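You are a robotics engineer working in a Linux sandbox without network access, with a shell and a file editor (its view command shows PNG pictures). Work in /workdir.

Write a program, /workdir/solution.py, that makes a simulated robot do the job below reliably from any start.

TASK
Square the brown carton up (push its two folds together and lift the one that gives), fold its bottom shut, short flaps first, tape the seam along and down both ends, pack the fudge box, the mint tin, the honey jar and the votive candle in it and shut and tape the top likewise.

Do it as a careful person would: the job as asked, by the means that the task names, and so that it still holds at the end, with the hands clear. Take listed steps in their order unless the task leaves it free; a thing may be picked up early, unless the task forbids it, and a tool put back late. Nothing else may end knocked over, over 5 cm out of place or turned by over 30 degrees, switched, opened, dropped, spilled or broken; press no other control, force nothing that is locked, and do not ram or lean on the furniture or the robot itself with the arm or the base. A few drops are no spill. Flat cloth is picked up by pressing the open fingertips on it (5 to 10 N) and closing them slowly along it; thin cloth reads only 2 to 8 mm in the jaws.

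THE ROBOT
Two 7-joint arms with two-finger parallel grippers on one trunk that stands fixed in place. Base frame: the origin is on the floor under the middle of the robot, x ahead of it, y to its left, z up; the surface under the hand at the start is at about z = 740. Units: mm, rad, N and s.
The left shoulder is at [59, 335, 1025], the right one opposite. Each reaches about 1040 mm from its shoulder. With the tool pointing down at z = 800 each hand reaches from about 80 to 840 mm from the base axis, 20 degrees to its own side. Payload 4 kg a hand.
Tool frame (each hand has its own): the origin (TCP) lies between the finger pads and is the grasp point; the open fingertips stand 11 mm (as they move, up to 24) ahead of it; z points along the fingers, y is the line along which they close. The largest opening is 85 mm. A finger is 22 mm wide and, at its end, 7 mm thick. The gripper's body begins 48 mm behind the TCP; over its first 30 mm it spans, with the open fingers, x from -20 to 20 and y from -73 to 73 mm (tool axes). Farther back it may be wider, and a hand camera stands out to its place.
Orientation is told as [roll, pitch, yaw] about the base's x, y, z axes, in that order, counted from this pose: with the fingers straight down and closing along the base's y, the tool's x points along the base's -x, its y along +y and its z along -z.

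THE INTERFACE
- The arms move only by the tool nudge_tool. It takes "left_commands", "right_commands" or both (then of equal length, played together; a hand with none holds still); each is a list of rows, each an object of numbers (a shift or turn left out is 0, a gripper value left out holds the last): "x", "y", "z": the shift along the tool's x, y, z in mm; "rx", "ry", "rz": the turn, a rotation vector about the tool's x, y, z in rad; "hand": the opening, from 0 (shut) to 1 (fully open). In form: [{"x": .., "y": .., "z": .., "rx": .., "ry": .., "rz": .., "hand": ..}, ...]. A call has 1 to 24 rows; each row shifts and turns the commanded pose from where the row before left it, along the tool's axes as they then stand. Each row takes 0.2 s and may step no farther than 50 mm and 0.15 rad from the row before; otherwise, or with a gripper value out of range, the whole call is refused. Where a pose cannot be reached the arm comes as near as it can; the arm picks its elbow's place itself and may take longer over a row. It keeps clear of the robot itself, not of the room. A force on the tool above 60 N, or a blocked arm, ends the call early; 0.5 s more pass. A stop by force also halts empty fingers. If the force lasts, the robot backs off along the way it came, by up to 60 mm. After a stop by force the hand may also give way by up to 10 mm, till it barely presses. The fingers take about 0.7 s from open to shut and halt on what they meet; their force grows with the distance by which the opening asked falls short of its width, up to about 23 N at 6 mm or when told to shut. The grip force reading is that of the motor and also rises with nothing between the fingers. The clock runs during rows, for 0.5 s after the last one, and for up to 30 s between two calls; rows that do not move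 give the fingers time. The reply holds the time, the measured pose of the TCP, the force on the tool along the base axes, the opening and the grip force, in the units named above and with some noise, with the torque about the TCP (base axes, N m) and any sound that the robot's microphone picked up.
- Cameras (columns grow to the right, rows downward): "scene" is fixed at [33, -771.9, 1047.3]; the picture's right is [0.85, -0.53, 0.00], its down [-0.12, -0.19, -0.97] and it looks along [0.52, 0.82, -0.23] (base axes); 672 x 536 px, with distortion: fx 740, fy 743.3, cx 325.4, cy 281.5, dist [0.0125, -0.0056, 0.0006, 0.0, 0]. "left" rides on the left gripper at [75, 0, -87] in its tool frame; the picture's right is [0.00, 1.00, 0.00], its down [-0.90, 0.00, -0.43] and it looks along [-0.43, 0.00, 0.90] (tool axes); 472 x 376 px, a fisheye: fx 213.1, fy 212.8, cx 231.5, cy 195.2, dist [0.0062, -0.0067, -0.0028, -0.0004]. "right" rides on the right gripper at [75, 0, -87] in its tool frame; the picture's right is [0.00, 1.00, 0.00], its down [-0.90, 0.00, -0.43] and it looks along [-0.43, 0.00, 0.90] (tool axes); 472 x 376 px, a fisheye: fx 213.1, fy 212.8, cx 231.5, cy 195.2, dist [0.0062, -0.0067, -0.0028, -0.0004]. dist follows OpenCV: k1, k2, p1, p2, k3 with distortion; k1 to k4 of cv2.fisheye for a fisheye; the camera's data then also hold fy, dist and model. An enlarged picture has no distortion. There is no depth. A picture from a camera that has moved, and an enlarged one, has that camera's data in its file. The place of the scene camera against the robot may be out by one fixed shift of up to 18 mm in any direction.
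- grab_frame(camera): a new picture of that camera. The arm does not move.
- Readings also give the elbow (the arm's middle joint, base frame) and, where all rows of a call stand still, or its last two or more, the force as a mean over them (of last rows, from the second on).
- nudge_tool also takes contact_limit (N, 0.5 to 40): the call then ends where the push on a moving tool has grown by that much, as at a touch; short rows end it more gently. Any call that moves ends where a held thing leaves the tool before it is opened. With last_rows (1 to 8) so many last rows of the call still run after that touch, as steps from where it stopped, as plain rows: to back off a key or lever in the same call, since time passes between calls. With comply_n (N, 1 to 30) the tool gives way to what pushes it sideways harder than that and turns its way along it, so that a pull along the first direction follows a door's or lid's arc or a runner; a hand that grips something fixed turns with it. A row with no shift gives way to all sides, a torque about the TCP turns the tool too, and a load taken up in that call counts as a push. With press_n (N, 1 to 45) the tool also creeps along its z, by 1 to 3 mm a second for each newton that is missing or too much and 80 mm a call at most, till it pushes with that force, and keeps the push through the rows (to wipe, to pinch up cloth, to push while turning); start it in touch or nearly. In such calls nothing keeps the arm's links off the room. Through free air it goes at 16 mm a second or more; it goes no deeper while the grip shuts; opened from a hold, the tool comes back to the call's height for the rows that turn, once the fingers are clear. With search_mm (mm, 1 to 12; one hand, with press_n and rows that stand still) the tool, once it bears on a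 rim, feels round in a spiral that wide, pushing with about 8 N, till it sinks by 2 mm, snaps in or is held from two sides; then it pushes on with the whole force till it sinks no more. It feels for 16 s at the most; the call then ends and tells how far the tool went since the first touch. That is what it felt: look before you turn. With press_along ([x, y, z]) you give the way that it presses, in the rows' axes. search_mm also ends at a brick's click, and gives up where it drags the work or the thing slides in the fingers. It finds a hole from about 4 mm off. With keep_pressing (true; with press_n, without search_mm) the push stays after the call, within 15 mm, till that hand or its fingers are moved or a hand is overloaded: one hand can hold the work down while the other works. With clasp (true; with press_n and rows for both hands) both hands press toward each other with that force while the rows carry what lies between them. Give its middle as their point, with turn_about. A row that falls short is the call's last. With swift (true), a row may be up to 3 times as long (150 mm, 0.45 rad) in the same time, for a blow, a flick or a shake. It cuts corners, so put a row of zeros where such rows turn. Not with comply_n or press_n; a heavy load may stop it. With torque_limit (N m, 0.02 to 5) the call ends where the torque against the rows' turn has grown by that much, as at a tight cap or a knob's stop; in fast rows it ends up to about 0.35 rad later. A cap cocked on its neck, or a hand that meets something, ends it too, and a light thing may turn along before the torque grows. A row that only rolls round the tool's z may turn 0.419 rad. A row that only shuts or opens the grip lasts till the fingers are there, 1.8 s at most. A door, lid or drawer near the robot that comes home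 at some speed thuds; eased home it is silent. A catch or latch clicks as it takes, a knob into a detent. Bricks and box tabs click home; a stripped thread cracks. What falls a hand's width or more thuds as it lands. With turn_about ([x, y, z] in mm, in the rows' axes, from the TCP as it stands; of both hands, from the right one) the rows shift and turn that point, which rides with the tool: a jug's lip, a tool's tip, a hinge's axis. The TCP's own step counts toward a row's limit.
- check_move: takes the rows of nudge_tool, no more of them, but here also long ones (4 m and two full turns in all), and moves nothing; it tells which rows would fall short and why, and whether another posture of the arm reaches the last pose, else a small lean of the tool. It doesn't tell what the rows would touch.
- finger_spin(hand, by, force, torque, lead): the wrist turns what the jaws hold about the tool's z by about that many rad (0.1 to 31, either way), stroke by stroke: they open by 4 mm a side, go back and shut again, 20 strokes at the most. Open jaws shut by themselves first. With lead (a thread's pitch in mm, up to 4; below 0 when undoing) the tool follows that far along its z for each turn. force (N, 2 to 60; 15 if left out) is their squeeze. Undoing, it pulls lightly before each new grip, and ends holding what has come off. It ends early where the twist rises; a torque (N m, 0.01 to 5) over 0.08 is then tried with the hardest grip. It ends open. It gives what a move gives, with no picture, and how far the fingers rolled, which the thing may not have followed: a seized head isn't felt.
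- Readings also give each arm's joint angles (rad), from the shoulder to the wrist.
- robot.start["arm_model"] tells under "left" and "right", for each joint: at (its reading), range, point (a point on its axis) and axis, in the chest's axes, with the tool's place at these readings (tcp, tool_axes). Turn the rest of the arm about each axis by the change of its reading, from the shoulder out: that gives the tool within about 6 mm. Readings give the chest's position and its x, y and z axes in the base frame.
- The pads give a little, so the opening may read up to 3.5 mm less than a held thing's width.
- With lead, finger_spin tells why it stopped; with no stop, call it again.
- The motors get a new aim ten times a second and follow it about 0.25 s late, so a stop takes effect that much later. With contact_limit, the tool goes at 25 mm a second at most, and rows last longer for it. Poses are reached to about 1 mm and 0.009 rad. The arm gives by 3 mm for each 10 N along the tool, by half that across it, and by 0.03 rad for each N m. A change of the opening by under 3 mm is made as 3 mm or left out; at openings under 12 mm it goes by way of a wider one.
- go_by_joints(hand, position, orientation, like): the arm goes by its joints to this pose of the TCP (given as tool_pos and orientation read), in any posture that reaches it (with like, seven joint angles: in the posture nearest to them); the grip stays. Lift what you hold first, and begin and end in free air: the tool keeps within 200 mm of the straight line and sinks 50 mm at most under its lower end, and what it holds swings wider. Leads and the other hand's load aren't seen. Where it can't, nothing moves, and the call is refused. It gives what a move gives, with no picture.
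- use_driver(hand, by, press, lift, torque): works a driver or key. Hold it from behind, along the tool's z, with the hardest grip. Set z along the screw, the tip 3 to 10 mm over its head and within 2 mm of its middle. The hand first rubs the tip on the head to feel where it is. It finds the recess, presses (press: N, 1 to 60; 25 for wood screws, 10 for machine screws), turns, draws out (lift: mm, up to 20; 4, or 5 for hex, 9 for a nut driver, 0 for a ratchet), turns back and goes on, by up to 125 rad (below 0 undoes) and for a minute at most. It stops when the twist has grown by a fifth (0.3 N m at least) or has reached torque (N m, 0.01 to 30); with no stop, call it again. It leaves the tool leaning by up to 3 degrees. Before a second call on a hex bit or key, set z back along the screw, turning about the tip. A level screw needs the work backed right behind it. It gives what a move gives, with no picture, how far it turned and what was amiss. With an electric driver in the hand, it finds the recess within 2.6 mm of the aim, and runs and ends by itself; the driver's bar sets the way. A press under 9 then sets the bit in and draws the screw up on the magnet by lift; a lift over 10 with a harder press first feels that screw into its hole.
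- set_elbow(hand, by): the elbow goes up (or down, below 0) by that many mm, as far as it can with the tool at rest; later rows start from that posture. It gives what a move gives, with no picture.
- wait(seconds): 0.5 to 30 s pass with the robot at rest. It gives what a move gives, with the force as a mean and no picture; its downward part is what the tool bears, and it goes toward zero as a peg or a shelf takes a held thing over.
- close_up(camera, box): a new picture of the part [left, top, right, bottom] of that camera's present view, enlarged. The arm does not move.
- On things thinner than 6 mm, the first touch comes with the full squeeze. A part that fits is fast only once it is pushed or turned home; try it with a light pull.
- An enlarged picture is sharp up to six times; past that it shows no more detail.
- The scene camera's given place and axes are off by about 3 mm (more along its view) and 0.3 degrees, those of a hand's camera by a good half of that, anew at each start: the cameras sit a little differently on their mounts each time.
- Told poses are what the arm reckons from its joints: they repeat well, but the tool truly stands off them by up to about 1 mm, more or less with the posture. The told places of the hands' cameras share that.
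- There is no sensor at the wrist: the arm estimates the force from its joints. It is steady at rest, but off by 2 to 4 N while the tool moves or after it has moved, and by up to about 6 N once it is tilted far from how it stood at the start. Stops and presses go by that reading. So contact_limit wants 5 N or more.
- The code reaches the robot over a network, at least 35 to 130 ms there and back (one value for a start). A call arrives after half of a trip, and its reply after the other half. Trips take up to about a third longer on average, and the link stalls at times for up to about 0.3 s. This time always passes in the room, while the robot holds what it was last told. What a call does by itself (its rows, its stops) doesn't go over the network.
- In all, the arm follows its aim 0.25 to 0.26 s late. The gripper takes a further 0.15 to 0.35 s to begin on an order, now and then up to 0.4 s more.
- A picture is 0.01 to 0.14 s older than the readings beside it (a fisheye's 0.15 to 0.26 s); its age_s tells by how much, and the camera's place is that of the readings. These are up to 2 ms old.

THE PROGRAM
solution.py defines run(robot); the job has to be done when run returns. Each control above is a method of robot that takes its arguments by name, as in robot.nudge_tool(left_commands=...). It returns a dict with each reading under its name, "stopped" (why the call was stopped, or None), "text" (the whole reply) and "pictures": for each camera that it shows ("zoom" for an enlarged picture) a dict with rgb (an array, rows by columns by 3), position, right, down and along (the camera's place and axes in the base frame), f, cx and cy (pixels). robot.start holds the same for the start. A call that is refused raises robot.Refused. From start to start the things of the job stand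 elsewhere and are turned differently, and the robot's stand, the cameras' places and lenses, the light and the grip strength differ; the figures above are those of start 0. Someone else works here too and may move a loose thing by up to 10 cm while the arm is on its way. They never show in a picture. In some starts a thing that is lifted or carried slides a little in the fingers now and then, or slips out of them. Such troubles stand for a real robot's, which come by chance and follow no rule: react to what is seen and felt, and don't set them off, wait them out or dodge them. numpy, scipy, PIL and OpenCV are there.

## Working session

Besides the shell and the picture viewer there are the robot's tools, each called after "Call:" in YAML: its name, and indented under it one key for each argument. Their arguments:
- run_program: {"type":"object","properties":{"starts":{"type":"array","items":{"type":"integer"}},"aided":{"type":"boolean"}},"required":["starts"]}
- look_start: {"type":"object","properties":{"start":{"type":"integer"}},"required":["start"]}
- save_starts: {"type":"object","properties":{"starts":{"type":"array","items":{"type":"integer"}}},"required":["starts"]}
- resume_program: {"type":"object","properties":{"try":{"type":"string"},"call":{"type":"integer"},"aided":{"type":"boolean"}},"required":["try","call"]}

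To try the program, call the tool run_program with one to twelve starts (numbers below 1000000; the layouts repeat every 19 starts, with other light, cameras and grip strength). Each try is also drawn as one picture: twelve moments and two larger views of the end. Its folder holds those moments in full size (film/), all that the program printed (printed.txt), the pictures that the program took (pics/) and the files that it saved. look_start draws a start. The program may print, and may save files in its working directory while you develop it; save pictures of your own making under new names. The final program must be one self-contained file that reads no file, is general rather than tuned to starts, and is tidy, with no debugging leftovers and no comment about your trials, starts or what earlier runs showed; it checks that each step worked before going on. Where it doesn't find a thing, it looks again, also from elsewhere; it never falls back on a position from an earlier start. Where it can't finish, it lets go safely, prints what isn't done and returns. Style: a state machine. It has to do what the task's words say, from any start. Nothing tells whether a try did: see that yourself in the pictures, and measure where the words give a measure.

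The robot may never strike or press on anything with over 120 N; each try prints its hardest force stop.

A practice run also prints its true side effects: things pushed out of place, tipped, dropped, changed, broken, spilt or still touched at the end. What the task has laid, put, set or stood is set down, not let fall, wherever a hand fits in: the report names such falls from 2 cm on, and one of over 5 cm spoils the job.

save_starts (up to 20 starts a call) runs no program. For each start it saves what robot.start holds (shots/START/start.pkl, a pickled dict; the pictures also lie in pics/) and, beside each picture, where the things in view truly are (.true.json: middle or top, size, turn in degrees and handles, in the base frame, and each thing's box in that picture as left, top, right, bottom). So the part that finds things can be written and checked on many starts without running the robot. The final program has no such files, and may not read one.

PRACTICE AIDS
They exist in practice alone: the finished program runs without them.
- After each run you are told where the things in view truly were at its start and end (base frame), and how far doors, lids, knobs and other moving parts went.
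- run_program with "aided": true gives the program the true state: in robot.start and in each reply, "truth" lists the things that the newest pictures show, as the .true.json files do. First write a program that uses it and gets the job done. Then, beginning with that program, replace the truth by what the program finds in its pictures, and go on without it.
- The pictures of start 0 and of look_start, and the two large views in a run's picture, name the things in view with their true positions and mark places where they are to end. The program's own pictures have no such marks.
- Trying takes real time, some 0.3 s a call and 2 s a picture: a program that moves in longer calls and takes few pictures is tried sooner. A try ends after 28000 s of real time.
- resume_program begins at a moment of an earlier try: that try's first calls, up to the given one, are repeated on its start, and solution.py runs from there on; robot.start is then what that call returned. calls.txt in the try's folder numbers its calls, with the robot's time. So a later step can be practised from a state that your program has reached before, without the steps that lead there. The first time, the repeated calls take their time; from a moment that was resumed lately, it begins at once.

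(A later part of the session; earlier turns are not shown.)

View /workdir/pics/m.png

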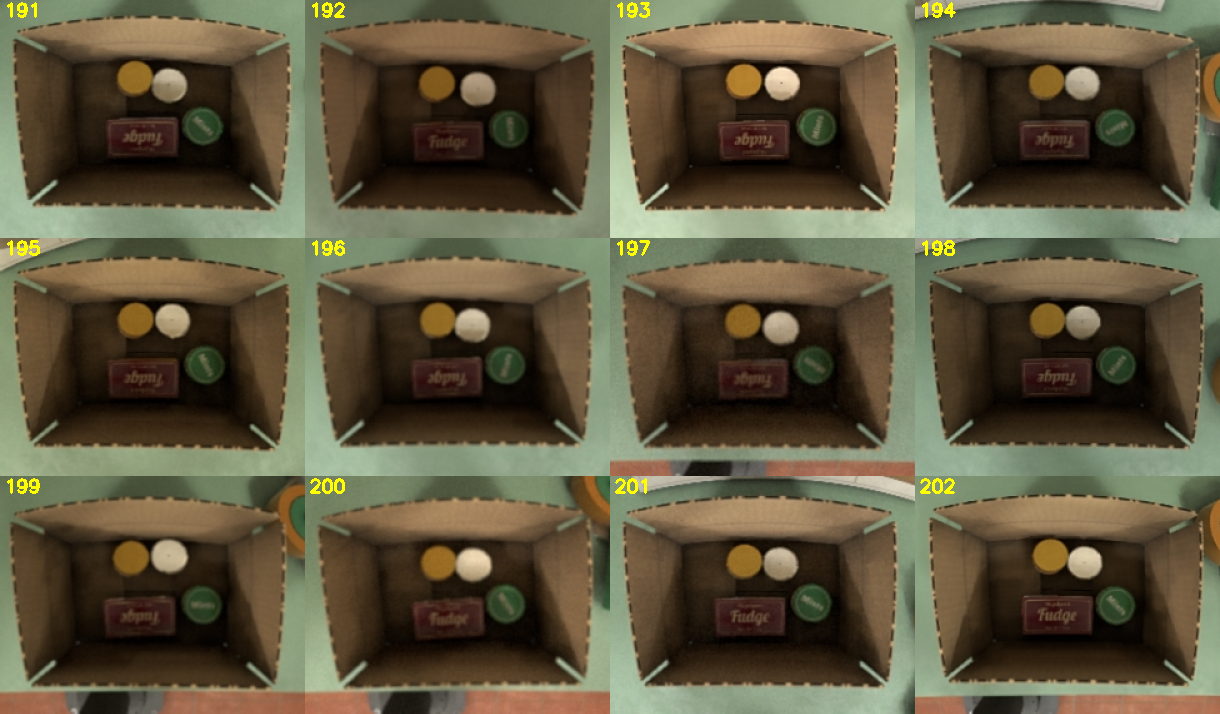

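View /workdir/pics/m2.png

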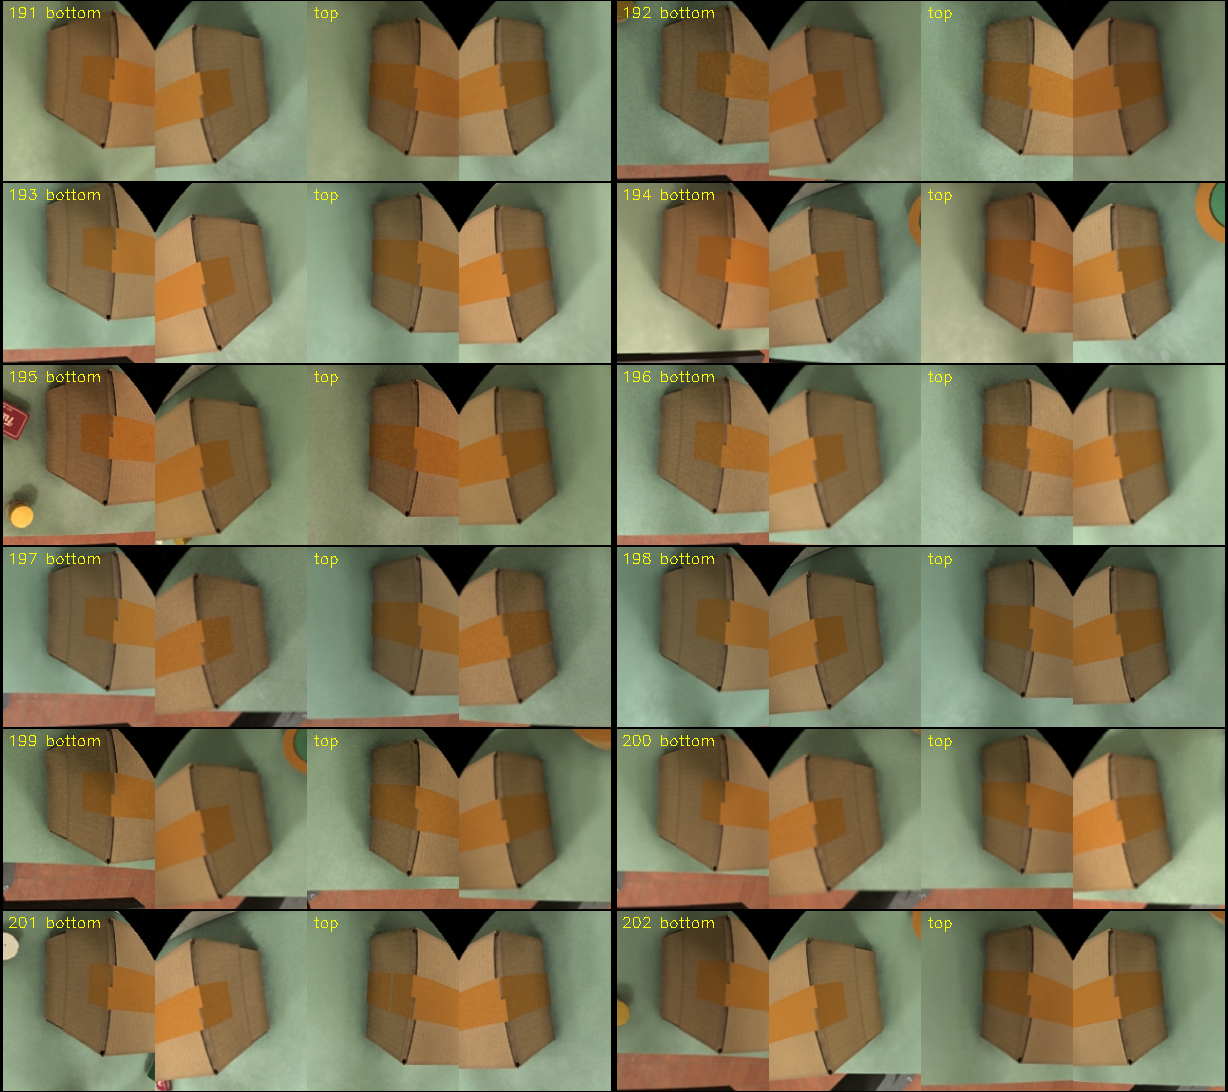

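```bash
cd /workdir; python3 -m pyflakes solution.py 2>&1 | head; grep -nE "open\(|np\.load|np\.save|imwrite|pickle|truth|debug|TODO|start [0-9]|trial|earlier run" solution.py | head -20; sed -n 1,60p solution.py; grep -n "#" solution.py | wc -l
```

```text
python3.13: No module named pyflakes
1353:    def check_open(self):
"""Square up a flat carton, tape its bottom, pack four goods into it and tape its top.

Lengths are in mm, angles in degrees and forces in N. A waypoint is (position, orientation)
or (position, orientation, opening). The job is the state machine in class Job.
"""
import math
import re
from collections import Counter, namedtuple
from contextlib import suppress
from functools import partial
from itertools import product, zip_longest

import cv2
import numpy as np
from scipy.spatial import ConvexHull
from scipy.spatial.transform import Rotation

X, Y, Z = np.eye(3)
HANDS = ("left", "right")
SIDE = {"left": 1, "right": -1}
TABLE, NEAR_EDGE = 740.0, 205.0
FULL_OPENING = 85.0
TOOL_AT_REST = np.diag([-1.0, 1.0, -1.0])
CAMERA_OUT, CAMERA_BACK = 75.0, 87.0
UPPER_ARM, FOREARM, WRIST_BACK = 420.0, 315.0, 309.0
FULL_BEND = 108.0
USUAL_POSTURE = [-0.3, 0.3, -0.4, 1.5, 0.0, 1.3, 0.0]
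POSTURE_SLACK = [1.3, math.inf, 1.1, math.inf, 1.3, 1.0, math.inf]
EASY_REACH, FULL_REACH = (300.0, 660.0), (280.0, 705.0)

BOARD = 3.5
FLAP = 75.0
HALF_LENGTH, HALF_WIDTH, HALF_TUBE = 113.5, 78.5, 125.5
FLAT_HALF_LENGTH, FLAT_THICKNESS = 185.0, 10.0
TOP = {"bottom": TABLE + 180.0, "top": TABLE + 106.0}

# Where the gun's handle is held, and how steeply the gun then hangs.
Hold = namedtuple("Hold", "point droop")
MIDDLE_HOLD, END_HOLD = Hold(np.array([-70.0, -17.0, 0.0]), 42.0), Hold(np.array([-130.0, -17.0, 0.0]), 62.0)
GUN_ROLL = np.array([35.0, 7.5, 0.0])
GUN_ROLLER = np.array([141.0, -50.0, 0.0])
GUN_HANG = (-59.0, 17.5, 60.5, 45.4)

# How the gun can rest: its turn about its length, its nose's rise and its middle's height.
GUN_RESTS = {"flat": (0, 0, 29.0), "flipped": (180, 4, 27.0),
             "on its roller": (90, 7, 46.0), "on its roll": (-90, 21, 48.0)}

# Up to the height that is shiny, a good mirrors the table. The slot is (across, along) in the
# carton. To keep clear of the walls the hand tilts across the carton and leans along it.
Good = namedtuple("Good", "name length width height shiny slot tilt lean")
GOODS = (
    Good("fudge box", 92.0, 50.0, 30.0, 0.0, (-27.0, 14.0), -17.0, 11.0),
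    Good("mint tin", None, 52.0, 25.0, 15.0, (-14.0, -68.0), -10.0, 15.0),
    Good("honey jar", None, 44.0, 42.0, 0.0, (30.0, 26.0), 19.0, 7.0),
    Good("votive candle", None, 44.0, 39.0, 0.0, (30.0, -26.0), 19.0, 7.0),
)
UNDERSIDES = {"mint tin": "bare tin"}

# How the carton is opened: its angle, how far it is rolled on the table, the squeeze, where its
# lowest fold lies, how far the backing finger reaches past its fold, and both fingers' leans.
20
```

Call:
run_program:
  starts: [204,205,206,207,208,209,210,211,212,213,214,215]

```text
start 204: the program ran to its end; ended at 711 s after 374 calls; force stops 0; side effects: none; picture: runs/097_start204/film.png
truly, at the start (base frame, mm): brown carton middle [324.0, -93.0, 742.0], turned -72.0 degrees; fudge box middle [590.0, 67.0, 755.0], turned 159.0 degrees; brown carton inside top [281.0, -107.0, 818.0], turned -72.0 degrees; mint tin middle [319.0, 152.0, 752.0], turned 27.0 degrees; honey jar middle [421.0, 113.0, 761.0], turned -176.0 degrees; votive candle middle [372.0, 280.0, 759.0], turned -97.0 degrees; leaflet middle [670.0, -221.0, 873.0], turned -87.0 degrees; brown carton back top flap middle [454.0, -209.0, 751.0], turned to 0.0 degrees (shut 90.0, open 0.0); brown carton right top flap middle [461.0, -243.0, 744.0], turned to -0.0 degrees (shut 90.0, open 0.0); brown carton back wall middle [370.0, -236.0, 751.0], turned to 178.0 degrees (shut 90.0, open 0.0); brown carton right wall middle [381.0, -270.0, 744.0], turned to 2.0 degrees (shut 90.0, open 0.0); brown carton right bottom flap middle [300.0, -296.0, 744.0], turned to -0.0 degrees (shut 90.0, open 0.0); brown carton back bottom flap middle [285.0, -263.0, 751.0], turned to 0.0 degrees (shut 90.0, open 0.0); brown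 carton front top flap middle [408.0, -66.0, 742.0], turned to 0.0 degrees (shut 90.0, open 0.0); brown carton left top flap middle [394.0, -34.0, 748.0], turned to 0.0 degrees (shut 90.0, open 0.0); brown carton left wall middle [313.0, -60.0, 748.0], turned to 2.0 degrees (shut 90.0, open 0.0)
truly, at the end (base frame, mm): brown carton middle [469.0, -202.0, 792.0], turned -89.0 degrees; green tape gun middle [421.0, -565.0, 769.0], turned -6.0 degrees; brown carton right top flap middle [393.0, -281.0, 839.0], turned to 90.7 degrees (shut 90.0, open 0.0); brown carton left top flap middle [392.0, -134.0, 838.0], turned to 91.4 degrees (shut 90.0, open 0.0); brown carton right wall middle [395.0, -319.0, 792.0], turned to 87.5 degrees (shut 90.0, open 0.0); brown carton left wall middle [390.0, -96.0, 792.0], turned to 87.5 degrees (shut 90.0, open 0.0); brown carton back top flap middle [354.0, -212.0, 843.0], turned to 90.2 degrees (shut 90.0, open 0.0); brown carton front top flap middle [431.0, -203.0, 843.0], turned to 90.3 degrees (shut 90.0, open 0.0); brown carton right bottom flap middle [393.0, -281.0, 745.0], turned to 89.7 degrees (shut 90.0, open 0.0)
truly, parts that move: brown carton back top flap turns from 90 (shut) to 0 (open) degrees: 0 at the start, 0 to 90.4 on the way, 90.2 at the end; brown carton right top flap turns from 90 (shut) to 0 (open) degrees: -0 at the start, -0 to 150.6 on the way, 90.7 at the end; brown carton back wall turns from 90 (shut) to 0 (open) degrees: 178 at the start, 45 to 178 on the way, 92.5 at the end; brown carton right wall turns from 90 (shut) to 0 (open) degrees: 2 at the start, 2 to 135 on the way, 87.5 at the end; brown carton right bottom flap turns from 90 (shut) to 0 (open) degrees: -0 at the start, -0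 to 153.9 on the way, 89.7 at the end; brown carton back bottom flap turns from 90 (shut) to 0 (open) degrees: 0 at the start, 0 to 90.4 on the way, 90 at the end; brown carton front top flap turns from 90 (shut) to 0 (open) degrees: 0 at the start, 0 to 90.4 on the way, 90.3 at the end; brown carton left top flap turns from 90 (shut) to 0 (open) degrees: 0 at the start, 0 to 151.9 on the way, 91.4 at the end
The carton is packed and taped.

start 205: the program ran to its end; ended at 724 s after 380 calls; force stops 0; side effects: none; picture: runs/097_start205/film.png
truly, at the start (base frame, mm): brown carton middle [485.0, -156.0, 742.0], turned -80.0 degrees; fudge box middle [581.0, 67.0, 755.0], turned 152.0 degrees; brown carton inside top [441.0, -164.0, 818.0], turned -80.0 degrees; mint tin middle [319.0, 51.0, 752.0], turned -99.0 degrees; honey jar middle [428.0, 45.0, 761.0], turned -162.0 degrees; votive candle middle [312.0, 131.0, 759.0], turned 59.0 degrees; brown carton back wall middle [512.0, -304.0, 751.0], turned to 178.0 degrees (shut 90.0, open 0.0); brown carton back top flap middle [599.0, -288.0, 751.0], turned to 0.0 degrees (shut 90.0, open 0.0); brown carton back bottom flap middle [424.0, -320.0, 751.0], turned to 0.0 degrees (shut 90.0, open 0.0); brown carton right bottom flap middle [434.0, -354.0, 744.0], turned to -0.0 degrees (shut 90.0, open 0.0); brown carton front top flap middle [572.0, -140.0, 742.0], turned to 0.0 degrees (shut 90.0, open 0.0); leaflet middle [798.0, -253.0, 873.0], turned -75.0 degrees; brown carton left wall middle [478.0, -122.0, 748.0], turned to 2.0 degrees (shut 90.0, open 0.0); brown carton left top flap middle [562.0, -107.0, 748.0], turned to 0.0 degrees (shut 90.0, open 0.0); brown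 carton front bottom flap middle [397.0, -172.0, 742.0], turned to 0.0 degrees (shut 90.0, open 0.0); green tape gun middle [425.0, -534.0, 769.0], turned 15.0 degrees
truly, at the end (base frame, mm): brown carton middle [512.0, -192.0, 792.0], turned -88.0 degrees; green tape gun middle [434.0, -533.0, 769.0], turned 15.0 degrees; brown carton left top flap middle [434.0, -124.0, 838.0], turned to 91.5 degrees (shut 90.0, open 0.0); brown carton right top flap middle [436.0, -272.0, 839.0], turned to 90.6 degrees (shut 90.0, open 0.0); brown carton left wall middle [431.0, -86.0, 792.0], turned to 87.4 degrees (shut 90.0, open 0.0); brown carton right wall middle [438.0, -310.0, 792.0], turned to 87.4 degrees (shut 90.0, open 0.0); brown carton back top flap middle [396.0, -202.0, 843.0], turned to 90.2 degrees (shut 90.0, open 0.0); brown carton front top flap middle [473.0, -193.0, 843.0], turned to 90.3 degrees (shut 90.0, open 0.0); brown carton back wall middle [358.0, -203.0, 792.0], turned to 92.5 degrees (shut 90.0, open 0.0)
truly, parts that move: brown carton back wall turns from 90 (shut) to 0 (open) degrees: 178 at the start, 45 to 178 on the way, 92.5 at the end; brown carton back top flap turns from 90 (shut) to 0 (open) degrees: 0 at the start, 0 to 90.4 on the way, 90.2 at the end; brown carton back bottom flap turns from 90 (shut) to 0 (open) degrees: 0 at the start, 0 to 90.4 on the way, 90 at the end; brown carton right bottom flap turns from 90 (shut) to 0 (open) degrees: -0 at the start, -0 to 150.5 on the way, 89.7 at the end; brown carton front top flap turns from 90 (shut) to 0 (open) degrees: 0 at the start, -0.3 to 90.4 on the way, 90.3 at the end; brown carton left wall turns from 90 (shut) to 0 (open) degrees: 2 at the start, 2 to 135 on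 the way, 87.4 at the end; brown carton left top flap turns from 90 (shut) to 0 (open) degrees: 0 at the start, 0 to 152 on the way, 91.5 at the end; brown carton front bottom flap turns from 90 (shut) to 0 (open) degrees: 0 at the start, 0 to 90.4 on the way, 90 at the end
The carton is packed and taped.

start 206: the program ran to its end; ended at 707 s after 372 calls; force stops 0; side effects: none; picture: runs/097_start206/film.png
truly, at the start (base frame, mm): brown carton middle [445.0, -203.0, 742.0], turned -88.0 degrees; fudge box middle [530.0, 53.0, 755.0], turned -156.0 degrees; brown carton inside top [401.0, -205.0, 818.0], turned -88.0 degrees; mint tin middle [419.0, 113.0, 752.0], turned 61.0 degrees; honey jar middle [504.0, 241.0, 761.0], turned -96.0 degrees; votive candle middle [416.0, -24.0, 759.0], turned 36.0 degrees; brown carton back top flap middle [540.0, -349.0, 751.0], turned to 0.0 degrees (shut 90.0, open 0.0); brown carton back wall middle [451.0, -353.0, 751.0], turned to 178.0 degrees (shut 90.0, open 0.0); brown carton back bottom flap middle [362.0, -356.0, 751.0], turned to 0.0 degrees (shut 90.0, open 0.0); leaflet middle [706.0, -240.0, 873.0], turned -90.0 degrees; brown carton front top flap middle [534.0, -200.0, 742.0], turned to 0.0 degrees (shut 90.0, open 0.0); green tape gun middle [464.0, -574.0, 769.0], turned -1.0 degrees; brown carton left top flap middle [529.0, -165.0, 748.0], turned to 0.0 degrees (shut 90.0, open 0.0); brown carton left wall middle [444.0, -168.0, 748.0], turned to 2.0 degrees (shut 90.0, open 0.0); brown carton front bottom flap middle [356.0, -207.0, 742.0], turned to 0.0 degrees (shut 90.0, open 0.0); brown carton left bottom flap middle [359.0, -171.0, 748.0], turned to 0.0 degrees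 (shut 90.0, open 0.0)
truly, at the end (base frame, mm): brown carton middle [491.0, -221.0, 792.0], turned -88.0 degrees; green tape gun middle [467.0, -577.0, 769.0], turned -1.0 degrees; brown carton right top flap middle [416.0, -302.0, 839.0], turned to 90.8 degrees (shut 90.0, open 0.0); brown carton left top flap middle [413.0, -154.0, 837.0], turned to 93.4 degrees (shut 90.0, open 0.0); brown carton right wall middle [419.0, -340.0, 792.0], turned to 87.5 degrees (shut 90.0, open 0.0); brown carton left wall middle [409.0, -116.0, 792.0], turned to 87.5 degrees (shut 90.0, open 0.0); brown carton back top flap middle [376.0, -233.0, 843.0], turned to 90.2 degrees (shut 90.0, open 0.0); brown carton front top flap middle [453.0, -223.0, 843.0], turned to 90.4 degrees (shut 90.0, open 0.0)
truly, parts that move: brown carton back top flap turns from 90 (shut) to 0 (open) degrees: 0 at the start, 0 to 90.4 on the way, 90.2 at the end; brown carton back wall turns from 90 (shut) to 0 (open) degrees: 178 at the start, 45 to 178 on the way, 92.5 at the end; brown carton back bottom flap turns from 90 (shut) to 0 (open) degrees: 0 at the start, 0 to 90.4 on the way, 90 at the end; brown carton front top flap turns from 90 (shut) to 0 (open) degrees: 0 at the start, 0 to 90.4 on the way, 90.4 at the end; brown carton left top flap turns from 90 (shut) to 0 (open) degrees: 0 at the start, 0 to 155.1 on the way, 93.4 at the end; brown carton left wall turns from 90 (shut) to 0 (open) degrees: 2 at the start, 2 to 135 on the way, 87.5 at the end; brown carton front bottom flap turns from 90 (shut) to 0 (open) degrees: 0 at the start, 0 to 90.4 on the way, 90 at the end; brown carton left bottom flap turns from 90 (shut) to 0 (open) degrees: 0 at the start, 0 to 154.8 on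 the way, 89.7 at the end
The carton is packed and taped.

start 207: the program ran to its end; ended at 683 s after 368 calls; force stops 0; side effects: none; picture: runs/097_start207/film.png
truly, at the start (base frame, mm): brown carton middle [444.0, -214.0, 742.0], turned -93.0 degrees; fudge box middle [352.0, 119.0, 755.0], turned -146.0 degrees; brown carton inside top [400.0, -211.0, 818.0], turned -93.0 degrees; mint tin middle [416.0, -1.0, 752.0], turned -93.0 degrees; honey jar middle [381.0, 242.0, 761.0], turned 90.0 degrees; votive candle middle [523.0, 44.0, 759.0], turned 50.0 degrees; brown carton back top flap middle [524.0, -369.0, 751.0], turned to 0.0 degrees (shut 90.0, open 0.0); brown carton back wall middle [435.0, -364.0, 751.0], turned to 178.0 degrees (shut 90.0, open 0.0); brown carton front top flap middle [533.0, -219.0, 742.0], turned to 0.0 degrees (shut 90.0, open 0.0); brown carton left top flap middle [531.0, -184.0, 748.0], turned to 0.0 degrees (shut 90.0, open 0.0); brown carton back bottom flap middle [347.0, -358.0, 751.0], turned to 0.0 degrees (shut 90.0, open 0.0); brown carton left wall middle [446.0, -179.0, 748.0], turned to 2.0 degrees (shut 90.0, open 0.0); green tape gun middle [446.0, -563.0, 769.0], turned 19.0 degrees; brown carton front bottom flap middle [356.0, -209.0, 742.0], turned to 0.0 degrees (shut 90.0, open 0.0); brown carton left bottom flap middle [362.0, -174.0, 748.0], turned to 0.0 degrees (shut 90.0, open 0.0); leaflet middle [766.0, -133.0, 873.0], turned -71.0 degrees
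truly, at the end (base frame, mm): brown carton middle [516.0, -202.0, 792.0], turned -88.0 degrees; green tape gun middle [449.0, -561.0, 769.0], turned 18.0 degrees; brown carton right top flap middle [440.0, -281.0, 839.0], turned to 90.6 degrees (shut 90.0, open 0.0); brown carton left top flap middle [439.0, -134.0, 837.0], turned to 92.6 degrees (shut 90.0, open 0.0); brown carton right wall middle [442.0, -319.0, 792.0], turned to 87.4 degrees (shut 90.0, open 0.0); brown carton left wall middle [436.0, -96.0, 792.0], turned to 87.4 degrees (shut 90.0, open 0.0); brown carton back top flap middle [401.0, -212.0, 843.0], turned to 90.2 degrees (shut 90.0, open 0.0); brown carton front top flap middle [478.0, -203.0, 843.0], turned to 90.4 degrees (shut 90.0, open 0.0); brown carton back wall middle [363.0, -213.0, 792.0], turned to 92.6 degrees (shut 90.0, open 0.0)
truly, parts that move: brown carton back top flap turns from 90 (shut) to 0 (open) degrees: 0 at the start, 0 to 90.4 on the way, 90.2 at the end; brown carton back wall turns from 90 (shut) to 0 (open) degrees: 178 at the start, 45 to 178 on the way, 92.6 at the end; brown carton front top flap turns from 90 (shut) to 0 (open) degrees: 0 at the start, 0 to 90.4 on the way, 90.4 at the end; brown carton left top flap turns from 90 (shut) to 0 (open) degrees: 0 at the start, 0 to 153.9 on the way, 92.6 at the end; brown carton back bottom flap turns from 90 (shut) to 0 (open) degrees: 0 at the start, 0 to 90.4 on the way, 90 at the end; brown carton left wall turns from 90 (shut) to 0 (open) degrees: 2 at the start, 2 to 135 on the way, 87.4 at the end; brown carton front bottom flap turns from 90 (shut) to 0 (open) degrees: 0 at the start, 0 to 90.4 on the way, 90 at the end; brown carton left bottom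 flap turns from 90 (shut) to 0 (open) degrees: 0 at the start, 0 to 150.9 on the way, 89.7 at the end
The carton is packed and taped.

start 208: the program ran to its end; ended at 830 s after 440 calls; force stops 0; side effects: none; picture: runs/097_start208/film.png
truly, at the start (base frame, mm): brown carton middle [426.0, -175.0, 742.0], turned -100.0 degrees; fudge box middle [563.0, 183.0, 755.0], turned -95.0 degrees; brown carton inside top [382.0, -167.0, 818.0], turned -100.0 degrees; mint tin middle [288.0, 199.0, 752.0], turned -7.0 degrees; honey jar middle [516.0, 86.0, 761.0], turned 23.0 degrees; votive candle middle [509.0, -9.0, 759.0], turned 11.0 degrees; brown carton front top flap middle [513.0, -190.0, 742.0], turned to 0.0 degrees (shut 90.0, open 0.0); brown carton left top flap middle [515.0, -155.0, 748.0], turned to 0.0 degrees (shut 90.0, open 0.0); brown carton back top flap middle [488.0, -338.0, 751.0], turned to 0.0 degrees (shut 90.0, open 0.0); brown carton left wall middle [432.0, -140.0, 748.0], turned to 2.0 degrees (shut 90.0, open 0.0); brown carton back wall middle [400.0, -323.0, 751.0], turned to 178.0 degrees (shut 90.0, open 0.0); leaflet middle [729.0, -200.0, 873.0], turned -90.0 degrees; brown carton left bottom flap middle [348.0, -126.0, 748.0], turned to 0.0 degrees (shut 90.0, open 0.0); brown carton front bottom flap middle [338.0, -160.0, 742.0], turned to 0.0 degrees (shut 90.0, open 0.0); brown carton back bottom flap middle [313.0, -308.0, 751.0], turned to 0.0 degrees (shut 90.0, open 0.0); green tape gun middle [389.0, -541.0, 769.0], turned 10.0 degrees
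truly, at the end (base frame, mm): brown carton middle [518.0, -206.0, 792.0], turned -90.0 degrees; green tape gun middle [397.0, -540.0, 769.0], turned 10.0 degrees; brown carton right top flap middle [440.0, -284.0, 839.0], turned to 90.7 degrees (shut 90.0, open 0.0); brown carton left top flap middle [442.0, -136.0, 837.0], turned to 92.8 degrees (shut 90.0, open 0.0); brown carton right wall middle [442.0, -322.0, 792.0], turned to 87.4 degrees (shut 90.0, open 0.0); brown carton left wall middle [440.0, -98.0, 792.0], turned to 87.4 degrees (shut 90.0, open 0.0); brown carton back top flap middle [403.0, -214.0, 843.0], turned to 90.2 degrees (shut 90.0, open 0.0); brown carton front top flap middle [480.0, -206.0, 843.0], turned to 90.4 degrees (shut 90.0, open 0.0)
truly, parts that move: brown carton front top flap turns from 90 (shut) to 0 (open) degrees: 0 at the start, 0 to 90.4 on the way, 90.4 at the end; brown carton left top flap turns from 90 (shut) to 0 (open) degrees: 0 at the start, 0 to 154.2 on the way, 92.8 at the end; brown carton back top flap turns from 90 (shut) to 0 (open) degrees: 0 at the start, 0 to 90.4 on the way, 90.2 at the end; brown carton left wall turns from 90 (shut) to 0 (open) degrees: 2 at the start, 2 to 135 on the way, 87.4 at the end; brown carton back wall turns from 90 (shut) to 0 (open) degrees: 178 at the start, 45 to 178 on the way, 92.6 at the end; brown carton left bottom flap turns from 90 (shut) to 0 (open) degrees: 0 at the start, 0 to 153.2 on the way, 89.7 at the end; brown carton front bottom flap turns from 90 (shut) to 0 (open) degrees: 0 at the start, 0 to 90.4 on the way, 90 at the end; brown carton back bottom flap turns from 90 (shut) to 0 (open) degrees: 0 at the start, 0 to 90.3 on the way, 90 at the end
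tape (bottom): the tape gun slipped out of the right hand
spot_gun (bottom): the tape gun does not lie where it did
pack (top): the mint tin has been moved
The carton is packed and taped.

start 209: the program ran to its end; ended at 691 s after 367 calls; force stops 0; side effects: none; picture: runs/097_start209/film.png
truly, at the start (base frame, mm): brown carton middle [431.0, -118.0, 742.0], turned -86.0 degrees; fudge box middle [534.0, 71.0, 755.0], turned -25.0 degrees; brown carton inside top [386.0, -121.0, 818.0], turned -86.0 degrees; mint tin middle [408.0, 101.0, 752.0], turned 139.0 degrees; honey jar middle [459.0, 184.0, 761.0], turned -97.0 degrees; votive candle middle [539.0, 175.0, 759.0], turned -90.0 degrees; brown carton back top flap middle [530.0, -261.0, 751.0], turned to 0.0 degrees (shut 90.0, open 0.0); brown carton back wall middle [442.0, -268.0, 751.0], turned to 178.0 degrees (shut 90.0, open 0.0); brown carton right top flap middle [529.0, -296.0, 744.0], turned to -0.0 degrees (shut 90.0, open 0.0); brown carton right wall middle [444.0, -303.0, 744.0], turned to 2.0 degrees (shut 90.0, open 0.0); brown carton back bottom flap middle [353.0, -274.0, 751.0], turned to 0.0 degrees (shut 90.0, open 0.0); brown carton front top flap middle [519.0, -112.0, 742.0], turned to 0.0 degrees (shut 90.0, open 0.0); brown carton right bottom flap middle [360.0, -309.0, 744.0], turned to -0.0 degrees (shut 90.0, open 0.0); brown carton left top flap middle [513.0, -77.0, 748.0], turned to 0.0 degrees (shut 90.0, open 0.0); brown carton left wall middle [428.0, -83.0, 748.0], turned to 2.0 degrees (shut 90.0, open 0.0); brown carton front bottom flap middle [342.0, -125.0, 742.0], turned to 0.0 degrees (shut 90.0, open 0.0)
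truly, at the end (base frame, mm): brown carton middle [523.0, -195.0, 792.0], turned -89.0 degrees; green tape gun middle [529.0, -509.0, 769.0], turned 36.0 degrees; brown carton right top flap middle [445.0, -273.0, 839.0], turned to 90.7 degrees (shut 90.0, open 0.0); brown carton left top flap middle [447.0, -126.0, 838.0], turned to 91.7 degrees (shut 90.0, open 0.0); brown carton left wall middle [445.0, -88.0, 792.0], turned to 87.4 degrees (shut 90.0, open 0.0); brown carton right wall middle [447.0, -311.0, 792.0], turned to 87.4 degrees (shut 90.0, open 0.0); brown carton back top flap middle [408.0, -203.0, 843.0], turned to 90.2 degrees (shut 90.0, open 0.0); brown carton front top flap middle [485.0, -196.0, 843.0], turned to 90.3 degrees (shut 90.0, open 0.0)
truly, parts that move: brown carton back top flap turns from 90 (shut) to 0 (open) degrees: 0 at the start, 0 to 90.3 on the way, 90.2 at the end; brown carton back wall turns from 90 (shut) to 0 (open) degrees: 178 at the start, 45 to 178 on the way, 92.6 at the end; brown carton right top flap turns from 90 (shut) to 0 (open) degrees: -0 at the start, -0 to 150.6 on the way, 90.7 at the end; brown carton right wall turns from 90 (shut) to 0 (open) degrees: 2 at the start, 2 to 135 on the way, 87.4 at the end; brown carton back bottom flap turns from 90 (shut) to 0 (open) degrees: 0 at the start, 0 to 90.4 on the way, 90 at the end; brown carton front top flap turns from 90 (shut) to 0 (open) degrees: 0 at the start, -0.1 to 90.4 on the way, 90.3 at the end; brown carton right bottom flap turns from 90 (shut) to 0 (open) degrees: -0 at the start, -0 to 153.7 on the way, 89.7 at the end; brown carton left top flap turns from 90 (shut) to 0 (open) degrees: 0 at the start, 0 to 152.3 on the way, 91.7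 at the end
The carton is packed and taped.

start 210: the program ran to its end; ended at 727 s after 376 calls; force stops 0; side effects: none; picture: runs/097_start210/film.png
truly, at the start (base frame, mm): brown carton middle [387.0, -66.0, 742.0], turned -114.0 degrees; fudge box middle [497.0, 124.0, 755.0], turned 94.0 degrees; brown carton inside top [347.0, -48.0, 818.0], turned -114.0 degrees; mint tin middle [487.0, 236.0, 752.0], turned 107.0 degrees; honey jar middle [610.0, 76.0, 761.0], turned 104.0 degrees; votive candle middle [394.0, 161.0, 759.0], turned -100.0 degrees; brown carton back top flap middle [408.0, -239.0, 751.0], turned to 0.0 degrees (shut 90.0, open 0.0); brown carton front top flap middle [469.0, -102.0, 742.0], turned to 0.0 degrees (shut 90.0, open 0.0); brown carton left top flap middle [479.0, -69.0, 748.0], turned to 0.0 degrees (shut 90.0, open 0.0); brown carton back wall middle [326.0, -203.0, 751.0], turned to 178.0 degrees (shut 90.0, open 0.0); leaflet middle [761.0, -134.0, 873.0], turned -90.0 degrees; brown carton left wall middle [402.0, -34.0, 748.0], turned to 2.0 degrees (shut 90.0, open 0.0); brown carton back bottom flap middle [245.0, -167.0, 751.0], turned to 0.0 degrees (shut 90.0, open 0.0); brown carton right bottom flap middle [235.0, -201.0, 744.0], turned to -0.0 degrees (shut 90.0, open 0.0); brown carton front bottom flap middle [306.0, -30.0, 742.0], turned to 0.0 degrees (shut 90.0, open 0.0); brown carton left bottom flap middle [324.0, 0.0, 748.0], turned to 0.0 degrees (shut 90.0, open 0.0)
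truly, at the end (base frame, mm): brown carton middle [522.0, -194.0, 792.0], turned -89.0 degrees; green tape gun middle [429.0, -517.0, 769.0], turned 8.0 degrees; brown carton right top flap middle [445.0, -271.0, 839.0], turned to 90.6 degrees (shut 90.0, open 0.0); brown carton left top flap middle [446.0, -124.0, 837.0], turned to 92.7 degrees (shut 90.0, open 0.0); brown carton right wall middle [447.0, -310.0, 792.0], turned to 87.5 degrees (shut 90.0, open 0.0); brown carton left wall middle [444.0, -86.0, 792.0], turned to 87.5 degrees (shut 90.0, open 0.0); brown carton back top flap middle [407.0, -201.0, 843.0], turned to 90.2 degrees (shut 90.0, open 0.0); brown carton front top flap middle [484.0, -194.0, 843.0], turned to 90.4 degrees (shut 90.0, open 0.0); brown carton back wall middle [369.0, -202.0, 792.0], turned to 92.5 degrees (shut 90.0, open 0.0)
truly, parts that move: brown carton back top flap turns from 90 (shut) to 0 (open) degrees: 0 at the start, 0 to 90.4 on the way, 90.2 at the end; brown carton front top flap turns from 90 (shut) to 0 (open) degrees: 0 at the start, 0 to 90.4 on the way, 90.4 at the end; brown carton left top flap turns from 90 (shut) to 0 (open) degrees: 0 at the start, 0 to 154 on the way, 92.7 at the end; brown carton back wall turns from 90 (shut) to 0 (open) degrees: 178 at the start, 45 to 178 on the way, 92.5 at the end; brown carton left wall turns from 90 (shut) to 0 (open) degrees: 2 at the start, 2 to 135 on the way, 87.5 at the end; brown carton back bottom flap turns from 90 (shut) to 0 (open) degrees: 0 at the start, 0 to 90.4 on the way, 90 at the end; brown carton right bottom flap turns from 90 (shut) to 0 (open) degrees: -0 at the start, -0 to 154.6 on the way, 89.7 at the end; brown carton front bottom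 flap turns from 90 (shut) to 0 (open) degrees: 0 at the start, 0 to 90.4 on the way, 90 at the end
The carton is packed and taped.

start 211: the program ran to its end; ended at 901 s after 491 calls; force stops 0; side effects: none; picture: runs/097_start211/film.png
truly, at the start (base frame, mm): brown carton middle [543.0, -250.0, 742.0], turned -78.0 degrees; fudge box middle [636.0, 8.0, 755.0], turned -19.0 degrees; brown carton inside top [499.0, -259.0, 818.0], turned -78.0 degrees; mint tin middle [429.0, 150.0, 752.0], turned -139.0 degrees; honey jar middle [517.0, -81.0, 761.0], turned -180.0 degrees; votive candle middle [418.0, -17.0, 759.0], turned 120.0 degrees; brown carton back bottom flap middle [487.0, -415.0, 751.0], turned to 0.0 degrees (shut 90.0, open 0.0); brown carton right bottom flap middle [498.0, -449.0, 744.0], turned to -0.0 degrees (shut 90.0, open 0.0); brown carton back wall middle [574.0, -397.0, 751.0], turned to 178.0 degrees (shut 90.0, open 0.0); brown carton right wall middle [581.0, -431.0, 744.0], turned to 2.0 degrees (shut 90.0, open 0.0); brown carton front bottom flap middle [456.0, -269.0, 742.0], turned to 0.0 degrees (shut 90.0, open 0.0); brown carton back top flap middle [661.0, -378.0, 751.0], turned to 0.0 degrees (shut 90.0, open 0.0); brown carton right top flap middle [664.0, -414.0, 744.0], turned to -0.0 degrees (shut 90.0, open 0.0); brown carton left bottom flap middle [453.0, -233.0, 748.0], turned to 0.0 degrees (shut 90.0, open 0.0); brown carton left wall middle [536.0, -216.0, 748.0], turned to 2.0 degrees (shut 90.0, open 0.0); brown carton front top flap middle [630.0, -232.0, 742.0], turned to 0.0 degrees (shut 90.0, open 0.0)
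truly, at the end (base frame, mm): brown carton middle [511.0, -274.0, 792.0], turned -89.0 degrees; green tape gun middle [466.0, -652.0, 769.0], turned -2.0 degrees; brown carton right top flap middle [434.0, -352.0, 839.0], turned to 90.6 degrees (shut 90.0, open 0.0); brown carton right wall middle [436.0, -390.0, 792.0], turned to 87.5 degrees (shut 90.0, open 0.0); brown carton left top flap middle [434.0, -205.0, 838.0], turned to 92.1 degrees (shut 90.0, open 0.0); brown carton left wall middle [432.0, -167.0, 792.0], turned to 87.5 degrees (shut 90.0, open 0.0); brown carton back top flap middle [395.0, -283.0, 843.0], turned to 90.2 degrees (shut 90.0, open 0.0); brown carton front top flap middle [473.0, -275.0, 843.0], turned to 90.4 degrees (shut 90.0, open 0.0); brown carton back wall middle [357.0, -283.0, 792.0], turned to 92.5 degrees (shut 90.0, open 0.0)
truly, parts that move: brown carton back bottom flap turns from 90 (shut) to 0 (open) degrees: 0 at the start, 0 to 90.4 on the way, 90 at the end; brown carton right bottom flap turns from 90 (shut) to 0 (open) degrees: -0 at the start, -0 to 151.9 on the way, 89.7 at the end; brown carton back wall turns from 90 (shut) to 0 (open) degrees: 178 at the start, 45 to 178 on the way, 92.5 at the end; brown carton right wall turns from 90 (shut) to 0 (open) degrees: 2 at the start, 2 to 135 on the way, 87.5 at the end; brown carton front bottom flap turns from 90 (shut) to 0 (open) degrees: 0 at the start, 0 to 90.4 on the way, 90 at the end; brown carton back top flap turns from 90 (shut) to 0 (open) degrees: 0 at the start, 0 to 90.3 on the way, 90.2 at the end; brown carton right top flap turns from 90 (shut) to 0 (open) degrees: -0 at the start, -0 to 150.6 on the way, 90.6 at the end; brown carton left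 bottom flap turns from 90 (shut) to 0 (open) degrees: 0 at the start, 0 to 153.8 on the way, 89.7 at the end
tape (bottom): the tape gun slipped out of the right hand
spot_gun (bottom): the tape gun does not lie where it did
flip_gun (bottom): the tape gun slipped out of the right hand
tape (bottom): the tape gun slipped out of the right hand
spot_gun (bottom): the tape gun does not lie where it did
The carton is packed and taped.

start 212: the program ran to its end; ended at 922 s after 489 calls; force stops 0; side effects: none; picture: runs/097_start212/film.png
truly, at the start (base frame, mm): brown carton middle [392.0, -99.0, 742.0], turned -86.0 degrees; fudge box middle [490.0, 198.0, 755.0], turned 110.0 degrees; brown carton inside top [348.0, -103.0, 818.0], turned -86.0 degrees; mint tin middle [384.0, 156.0, 752.0], turned -149.0 degrees; honey jar middle [376.0, 245.0, 761.0], turned 41.0 degrees; votive candle middle [620.0, 64.0, 759.0], turned -145.0 degrees; brown carton back top flap middle [492.0, -242.0, 751.0], turned to 0.0 degrees (shut 90.0, open 0.0); brown carton right top flap middle [491.0, -277.0, 744.0], turned to -0.0 degrees (shut 90.0, open 0.0); brown carton back wall middle [403.0, -249.0, 751.0], turned to 178.0 degrees (shut 90.0, open 0.0); brown carton right wall middle [406.0, -284.0, 744.0], turned to 2.0 degrees (shut 90.0, open 0.0); brown carton front top flap middle [481.0, -93.0, 742.0], turned to 0.0 degrees (shut 90.0, open 0.0); brown carton left top flap middle [474.0, -58.0, 748.0], turned to 0.0 degrees (shut 90.0, open 0.0); brown carton back bottom flap middle [315.0, -256.0, 751.0], turned to 0.0 degrees (shut 90.0, open 0.0); brown carton left wall middle [389.0, -64.0, 748.0], turned to 2.0 degrees (shut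 90.0, open 0.0); brown carton right bottom flap middle [321.0, -290.0, 744.0], turned to -0.0 degrees (shut 90.0, open 0.0); brown carton front bottom flap middle [303.0, -106.0, 742.0], turned to 0.0 degrees (shut 90.0, open 0.0)
truly, at the end (base frame, mm): brown carton middle [509.0, -192.0, 792.0], turned -88.0 degrees; green tape gun middle [562.0, -508.0, 769.0], turned 3.0 degrees; brown carton right top flap middle [434.0, -272.0, 839.0], turned to 90.7 degrees (shut 90.0, open 0.0); brown carton left top flap middle [431.0, -124.0, 838.0], turned to 92.3 degrees (shut 90.0, open 0.0); brown carton left wall middle [428.0, -86.0, 792.0], turned to 87.5 degrees (shut 90.0, open 0.0); brown carton right wall middle [437.0, -310.0, 792.0], turned to 87.5 degrees (shut 90.0, open 0.0); brown carton back top flap middle [394.0, -203.0, 843.0], turned to 90.2 degrees (shut 90.0, open 0.0); brown carton front top flap middle [471.0, -193.0, 843.0], turned to 90.4 degrees (shut 90.0, open 0.0)
truly, parts that move: brown carton back top flap turns from 90 (shut) to 0 (open) degrees: 0 at the start, 0 to 90.4 on the way, 90.2 at the end; brown carton right top flap turns from 90 (shut) to 0 (open) degrees: -0 at the start, -0 to 150.7 on the way, 90.7 at the end; brown carton back wall turns from 90 (shut) to 0 (open) degrees: 178 at the start, 45 to 178 on the way, 92.5 at the end; brown carton right wall turns from 90 (shut) to 0 (open) degrees: 2 at the start, 2 to 135 on the way, 87.5 at the end; brown carton front top flap turns from 90 (shut) to 0 (open) degrees: 0 at the start, 0 to 90.4 on the way, 90.4 at the end; brown carton left top flap turns from 90 (shut) to 0 (open) degrees: 0 at the start, 0 to 153.4 on the way, 92.3 at the end; brown carton back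 bottom flap turns from 90 (shut) to 0 (open) degrees: 0 at the start, 0 to 90.3 on the way, 90 at the end; brown carton left wall turns from 90 (shut) to 0 (open) degrees: 2 at the start, 2 to 135 on the way, 87.5 at the end
tape (bottom): the tape gun slipped out of the right hand
spot_gun (bottom): the tape gun does not lie where it did
tape (top): the tape gun slipped out of the right hand
The carton is packed and taped.

start 213: the program ran to its end; ended at 797 s after 408 calls; force stops 0; side effects: none; picture: runs/097_start213/film.png
truly, at the start (base frame, mm): brown carton middle [374.0, -35.0, 742.0], turned -92.0 degrees; fudge box middle [603.0, 212.0, 755.0], turned 156.0 degrees; brown carton inside top [330.0, -34.0, 818.0], turned -92.0 degrees; mint tin middle [361.0, 169.0, 752.0], turned -12.0 degrees; honey jar middle [269.0, 194.0, 761.0], turned -107.0 degrees; votive candle middle [381.0, 281.0, 759.0], turned 18.0 degrees; leaflet middle [671.0, -88.0, 873.0], turned -92.0 degrees; brown carton front top flap middle [463.0, -38.0, 742.0], turned to 0.0 degrees (shut 90.0, open 0.0); brown carton left top flap middle [460.0, -3.0, 748.0], turned to 0.0 degrees (shut 90.0, open 0.0); brown carton back top flap middle [458.0, -188.0, 751.0], turned to 0.0 degrees (shut 90.0, open 0.0); brown carton left wall middle [375.0, 0.0, 748.0], turned to 2.0 degrees (shut 90.0, open 0.0); brown carton back wall middle [369.0, -185.0, 751.0], turned to 178.0 degrees (shut 90.0, open 0.0); brown carton left bottom flap middle [291.0, 3.0, 748.0], turned to 0.0 degrees (shut 90.0, open 0.0); brown carton front bottom flap middle [286.0, -32.0, 742.0], turned to 0.0 degrees (shut 90.0, open 0.0); brown carton back bottom flap middle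 [281.0, -182.0, 751.0], turned to 0.0 degrees (shut 90.0, open 0.0); green tape gun middle [415.0, -397.0, 769.0], turned -4.0 degrees
truly, at the end (base frame, mm): brown carton middle [472.0, -153.0, 792.0], turned -90.0 degrees; green tape gun middle [421.0, -401.0, 769.0], turned -6.0 degrees; brown carton right top flap middle [394.0, -231.0, 839.0], turned to 90.6 degrees (shut 90.0, open 0.0); brown carton left top flap middle [396.0, -83.0, 838.0], turned to 91.2 degrees (shut 90.0, open 0.0); brown carton right wall middle [396.0, -269.0, 792.0], turned to 87.5 degrees (shut 90.0, open 0.0); brown carton left wall middle [394.0, -45.0, 792.0], turned to 87.5 degrees (shut 90.0, open 0.0); brown carton back top flap middle [357.0, -161.0, 843.0], turned to 90.2 degrees (shut 90.0, open 0.0); brown carton front top flap middle [434.0, -154.0, 843.0], turned to 90.3 degrees (shut 90.0, open 0.0)
truly, parts that move: brown carton front top flap turns from 90 (shut) to 0 (open) degrees: 0 at the start, 0 to 90.4 on the way, 90.3 at the end; brown carton left top flap turns from 90 (shut) to 0 (open) degrees: 0 at the start, 0 to 151.5 on the way, 91.2 at the end; brown carton back top flap turns from 90 (shut) to 0 (open) degrees: 0 at the start, 0 to 90.4 on the way, 90.2 at the end; brown carton left wall turns from 90 (shut) to 0 (open) degrees: 2 at the start, 2 to 135 on the way, 87.5 at the end; brown carton back wall turns from 90 (shut) to 0 (open) degrees: 178 at the start, 45 to 178 on the way, 92.5 at the end; brown carton left bottom flap turns from 90 (shut) to 0 (open) degrees: 0 at the start, 0 to 152.1 on the way, 89.7 at the end; brown carton front bottom flap turns from 90 (shut) to 0 (open) degrees: 0 at the start, 0 to 90.4 on the way, 90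 at the end; brown carton back bottom flap turns from 90 (shut) to 0 (open) degrees: 0 at the start, 0 to 90.4 on the way, 90 at the end
pack (top): the fudge box has been moved
The carton is packed and taped.

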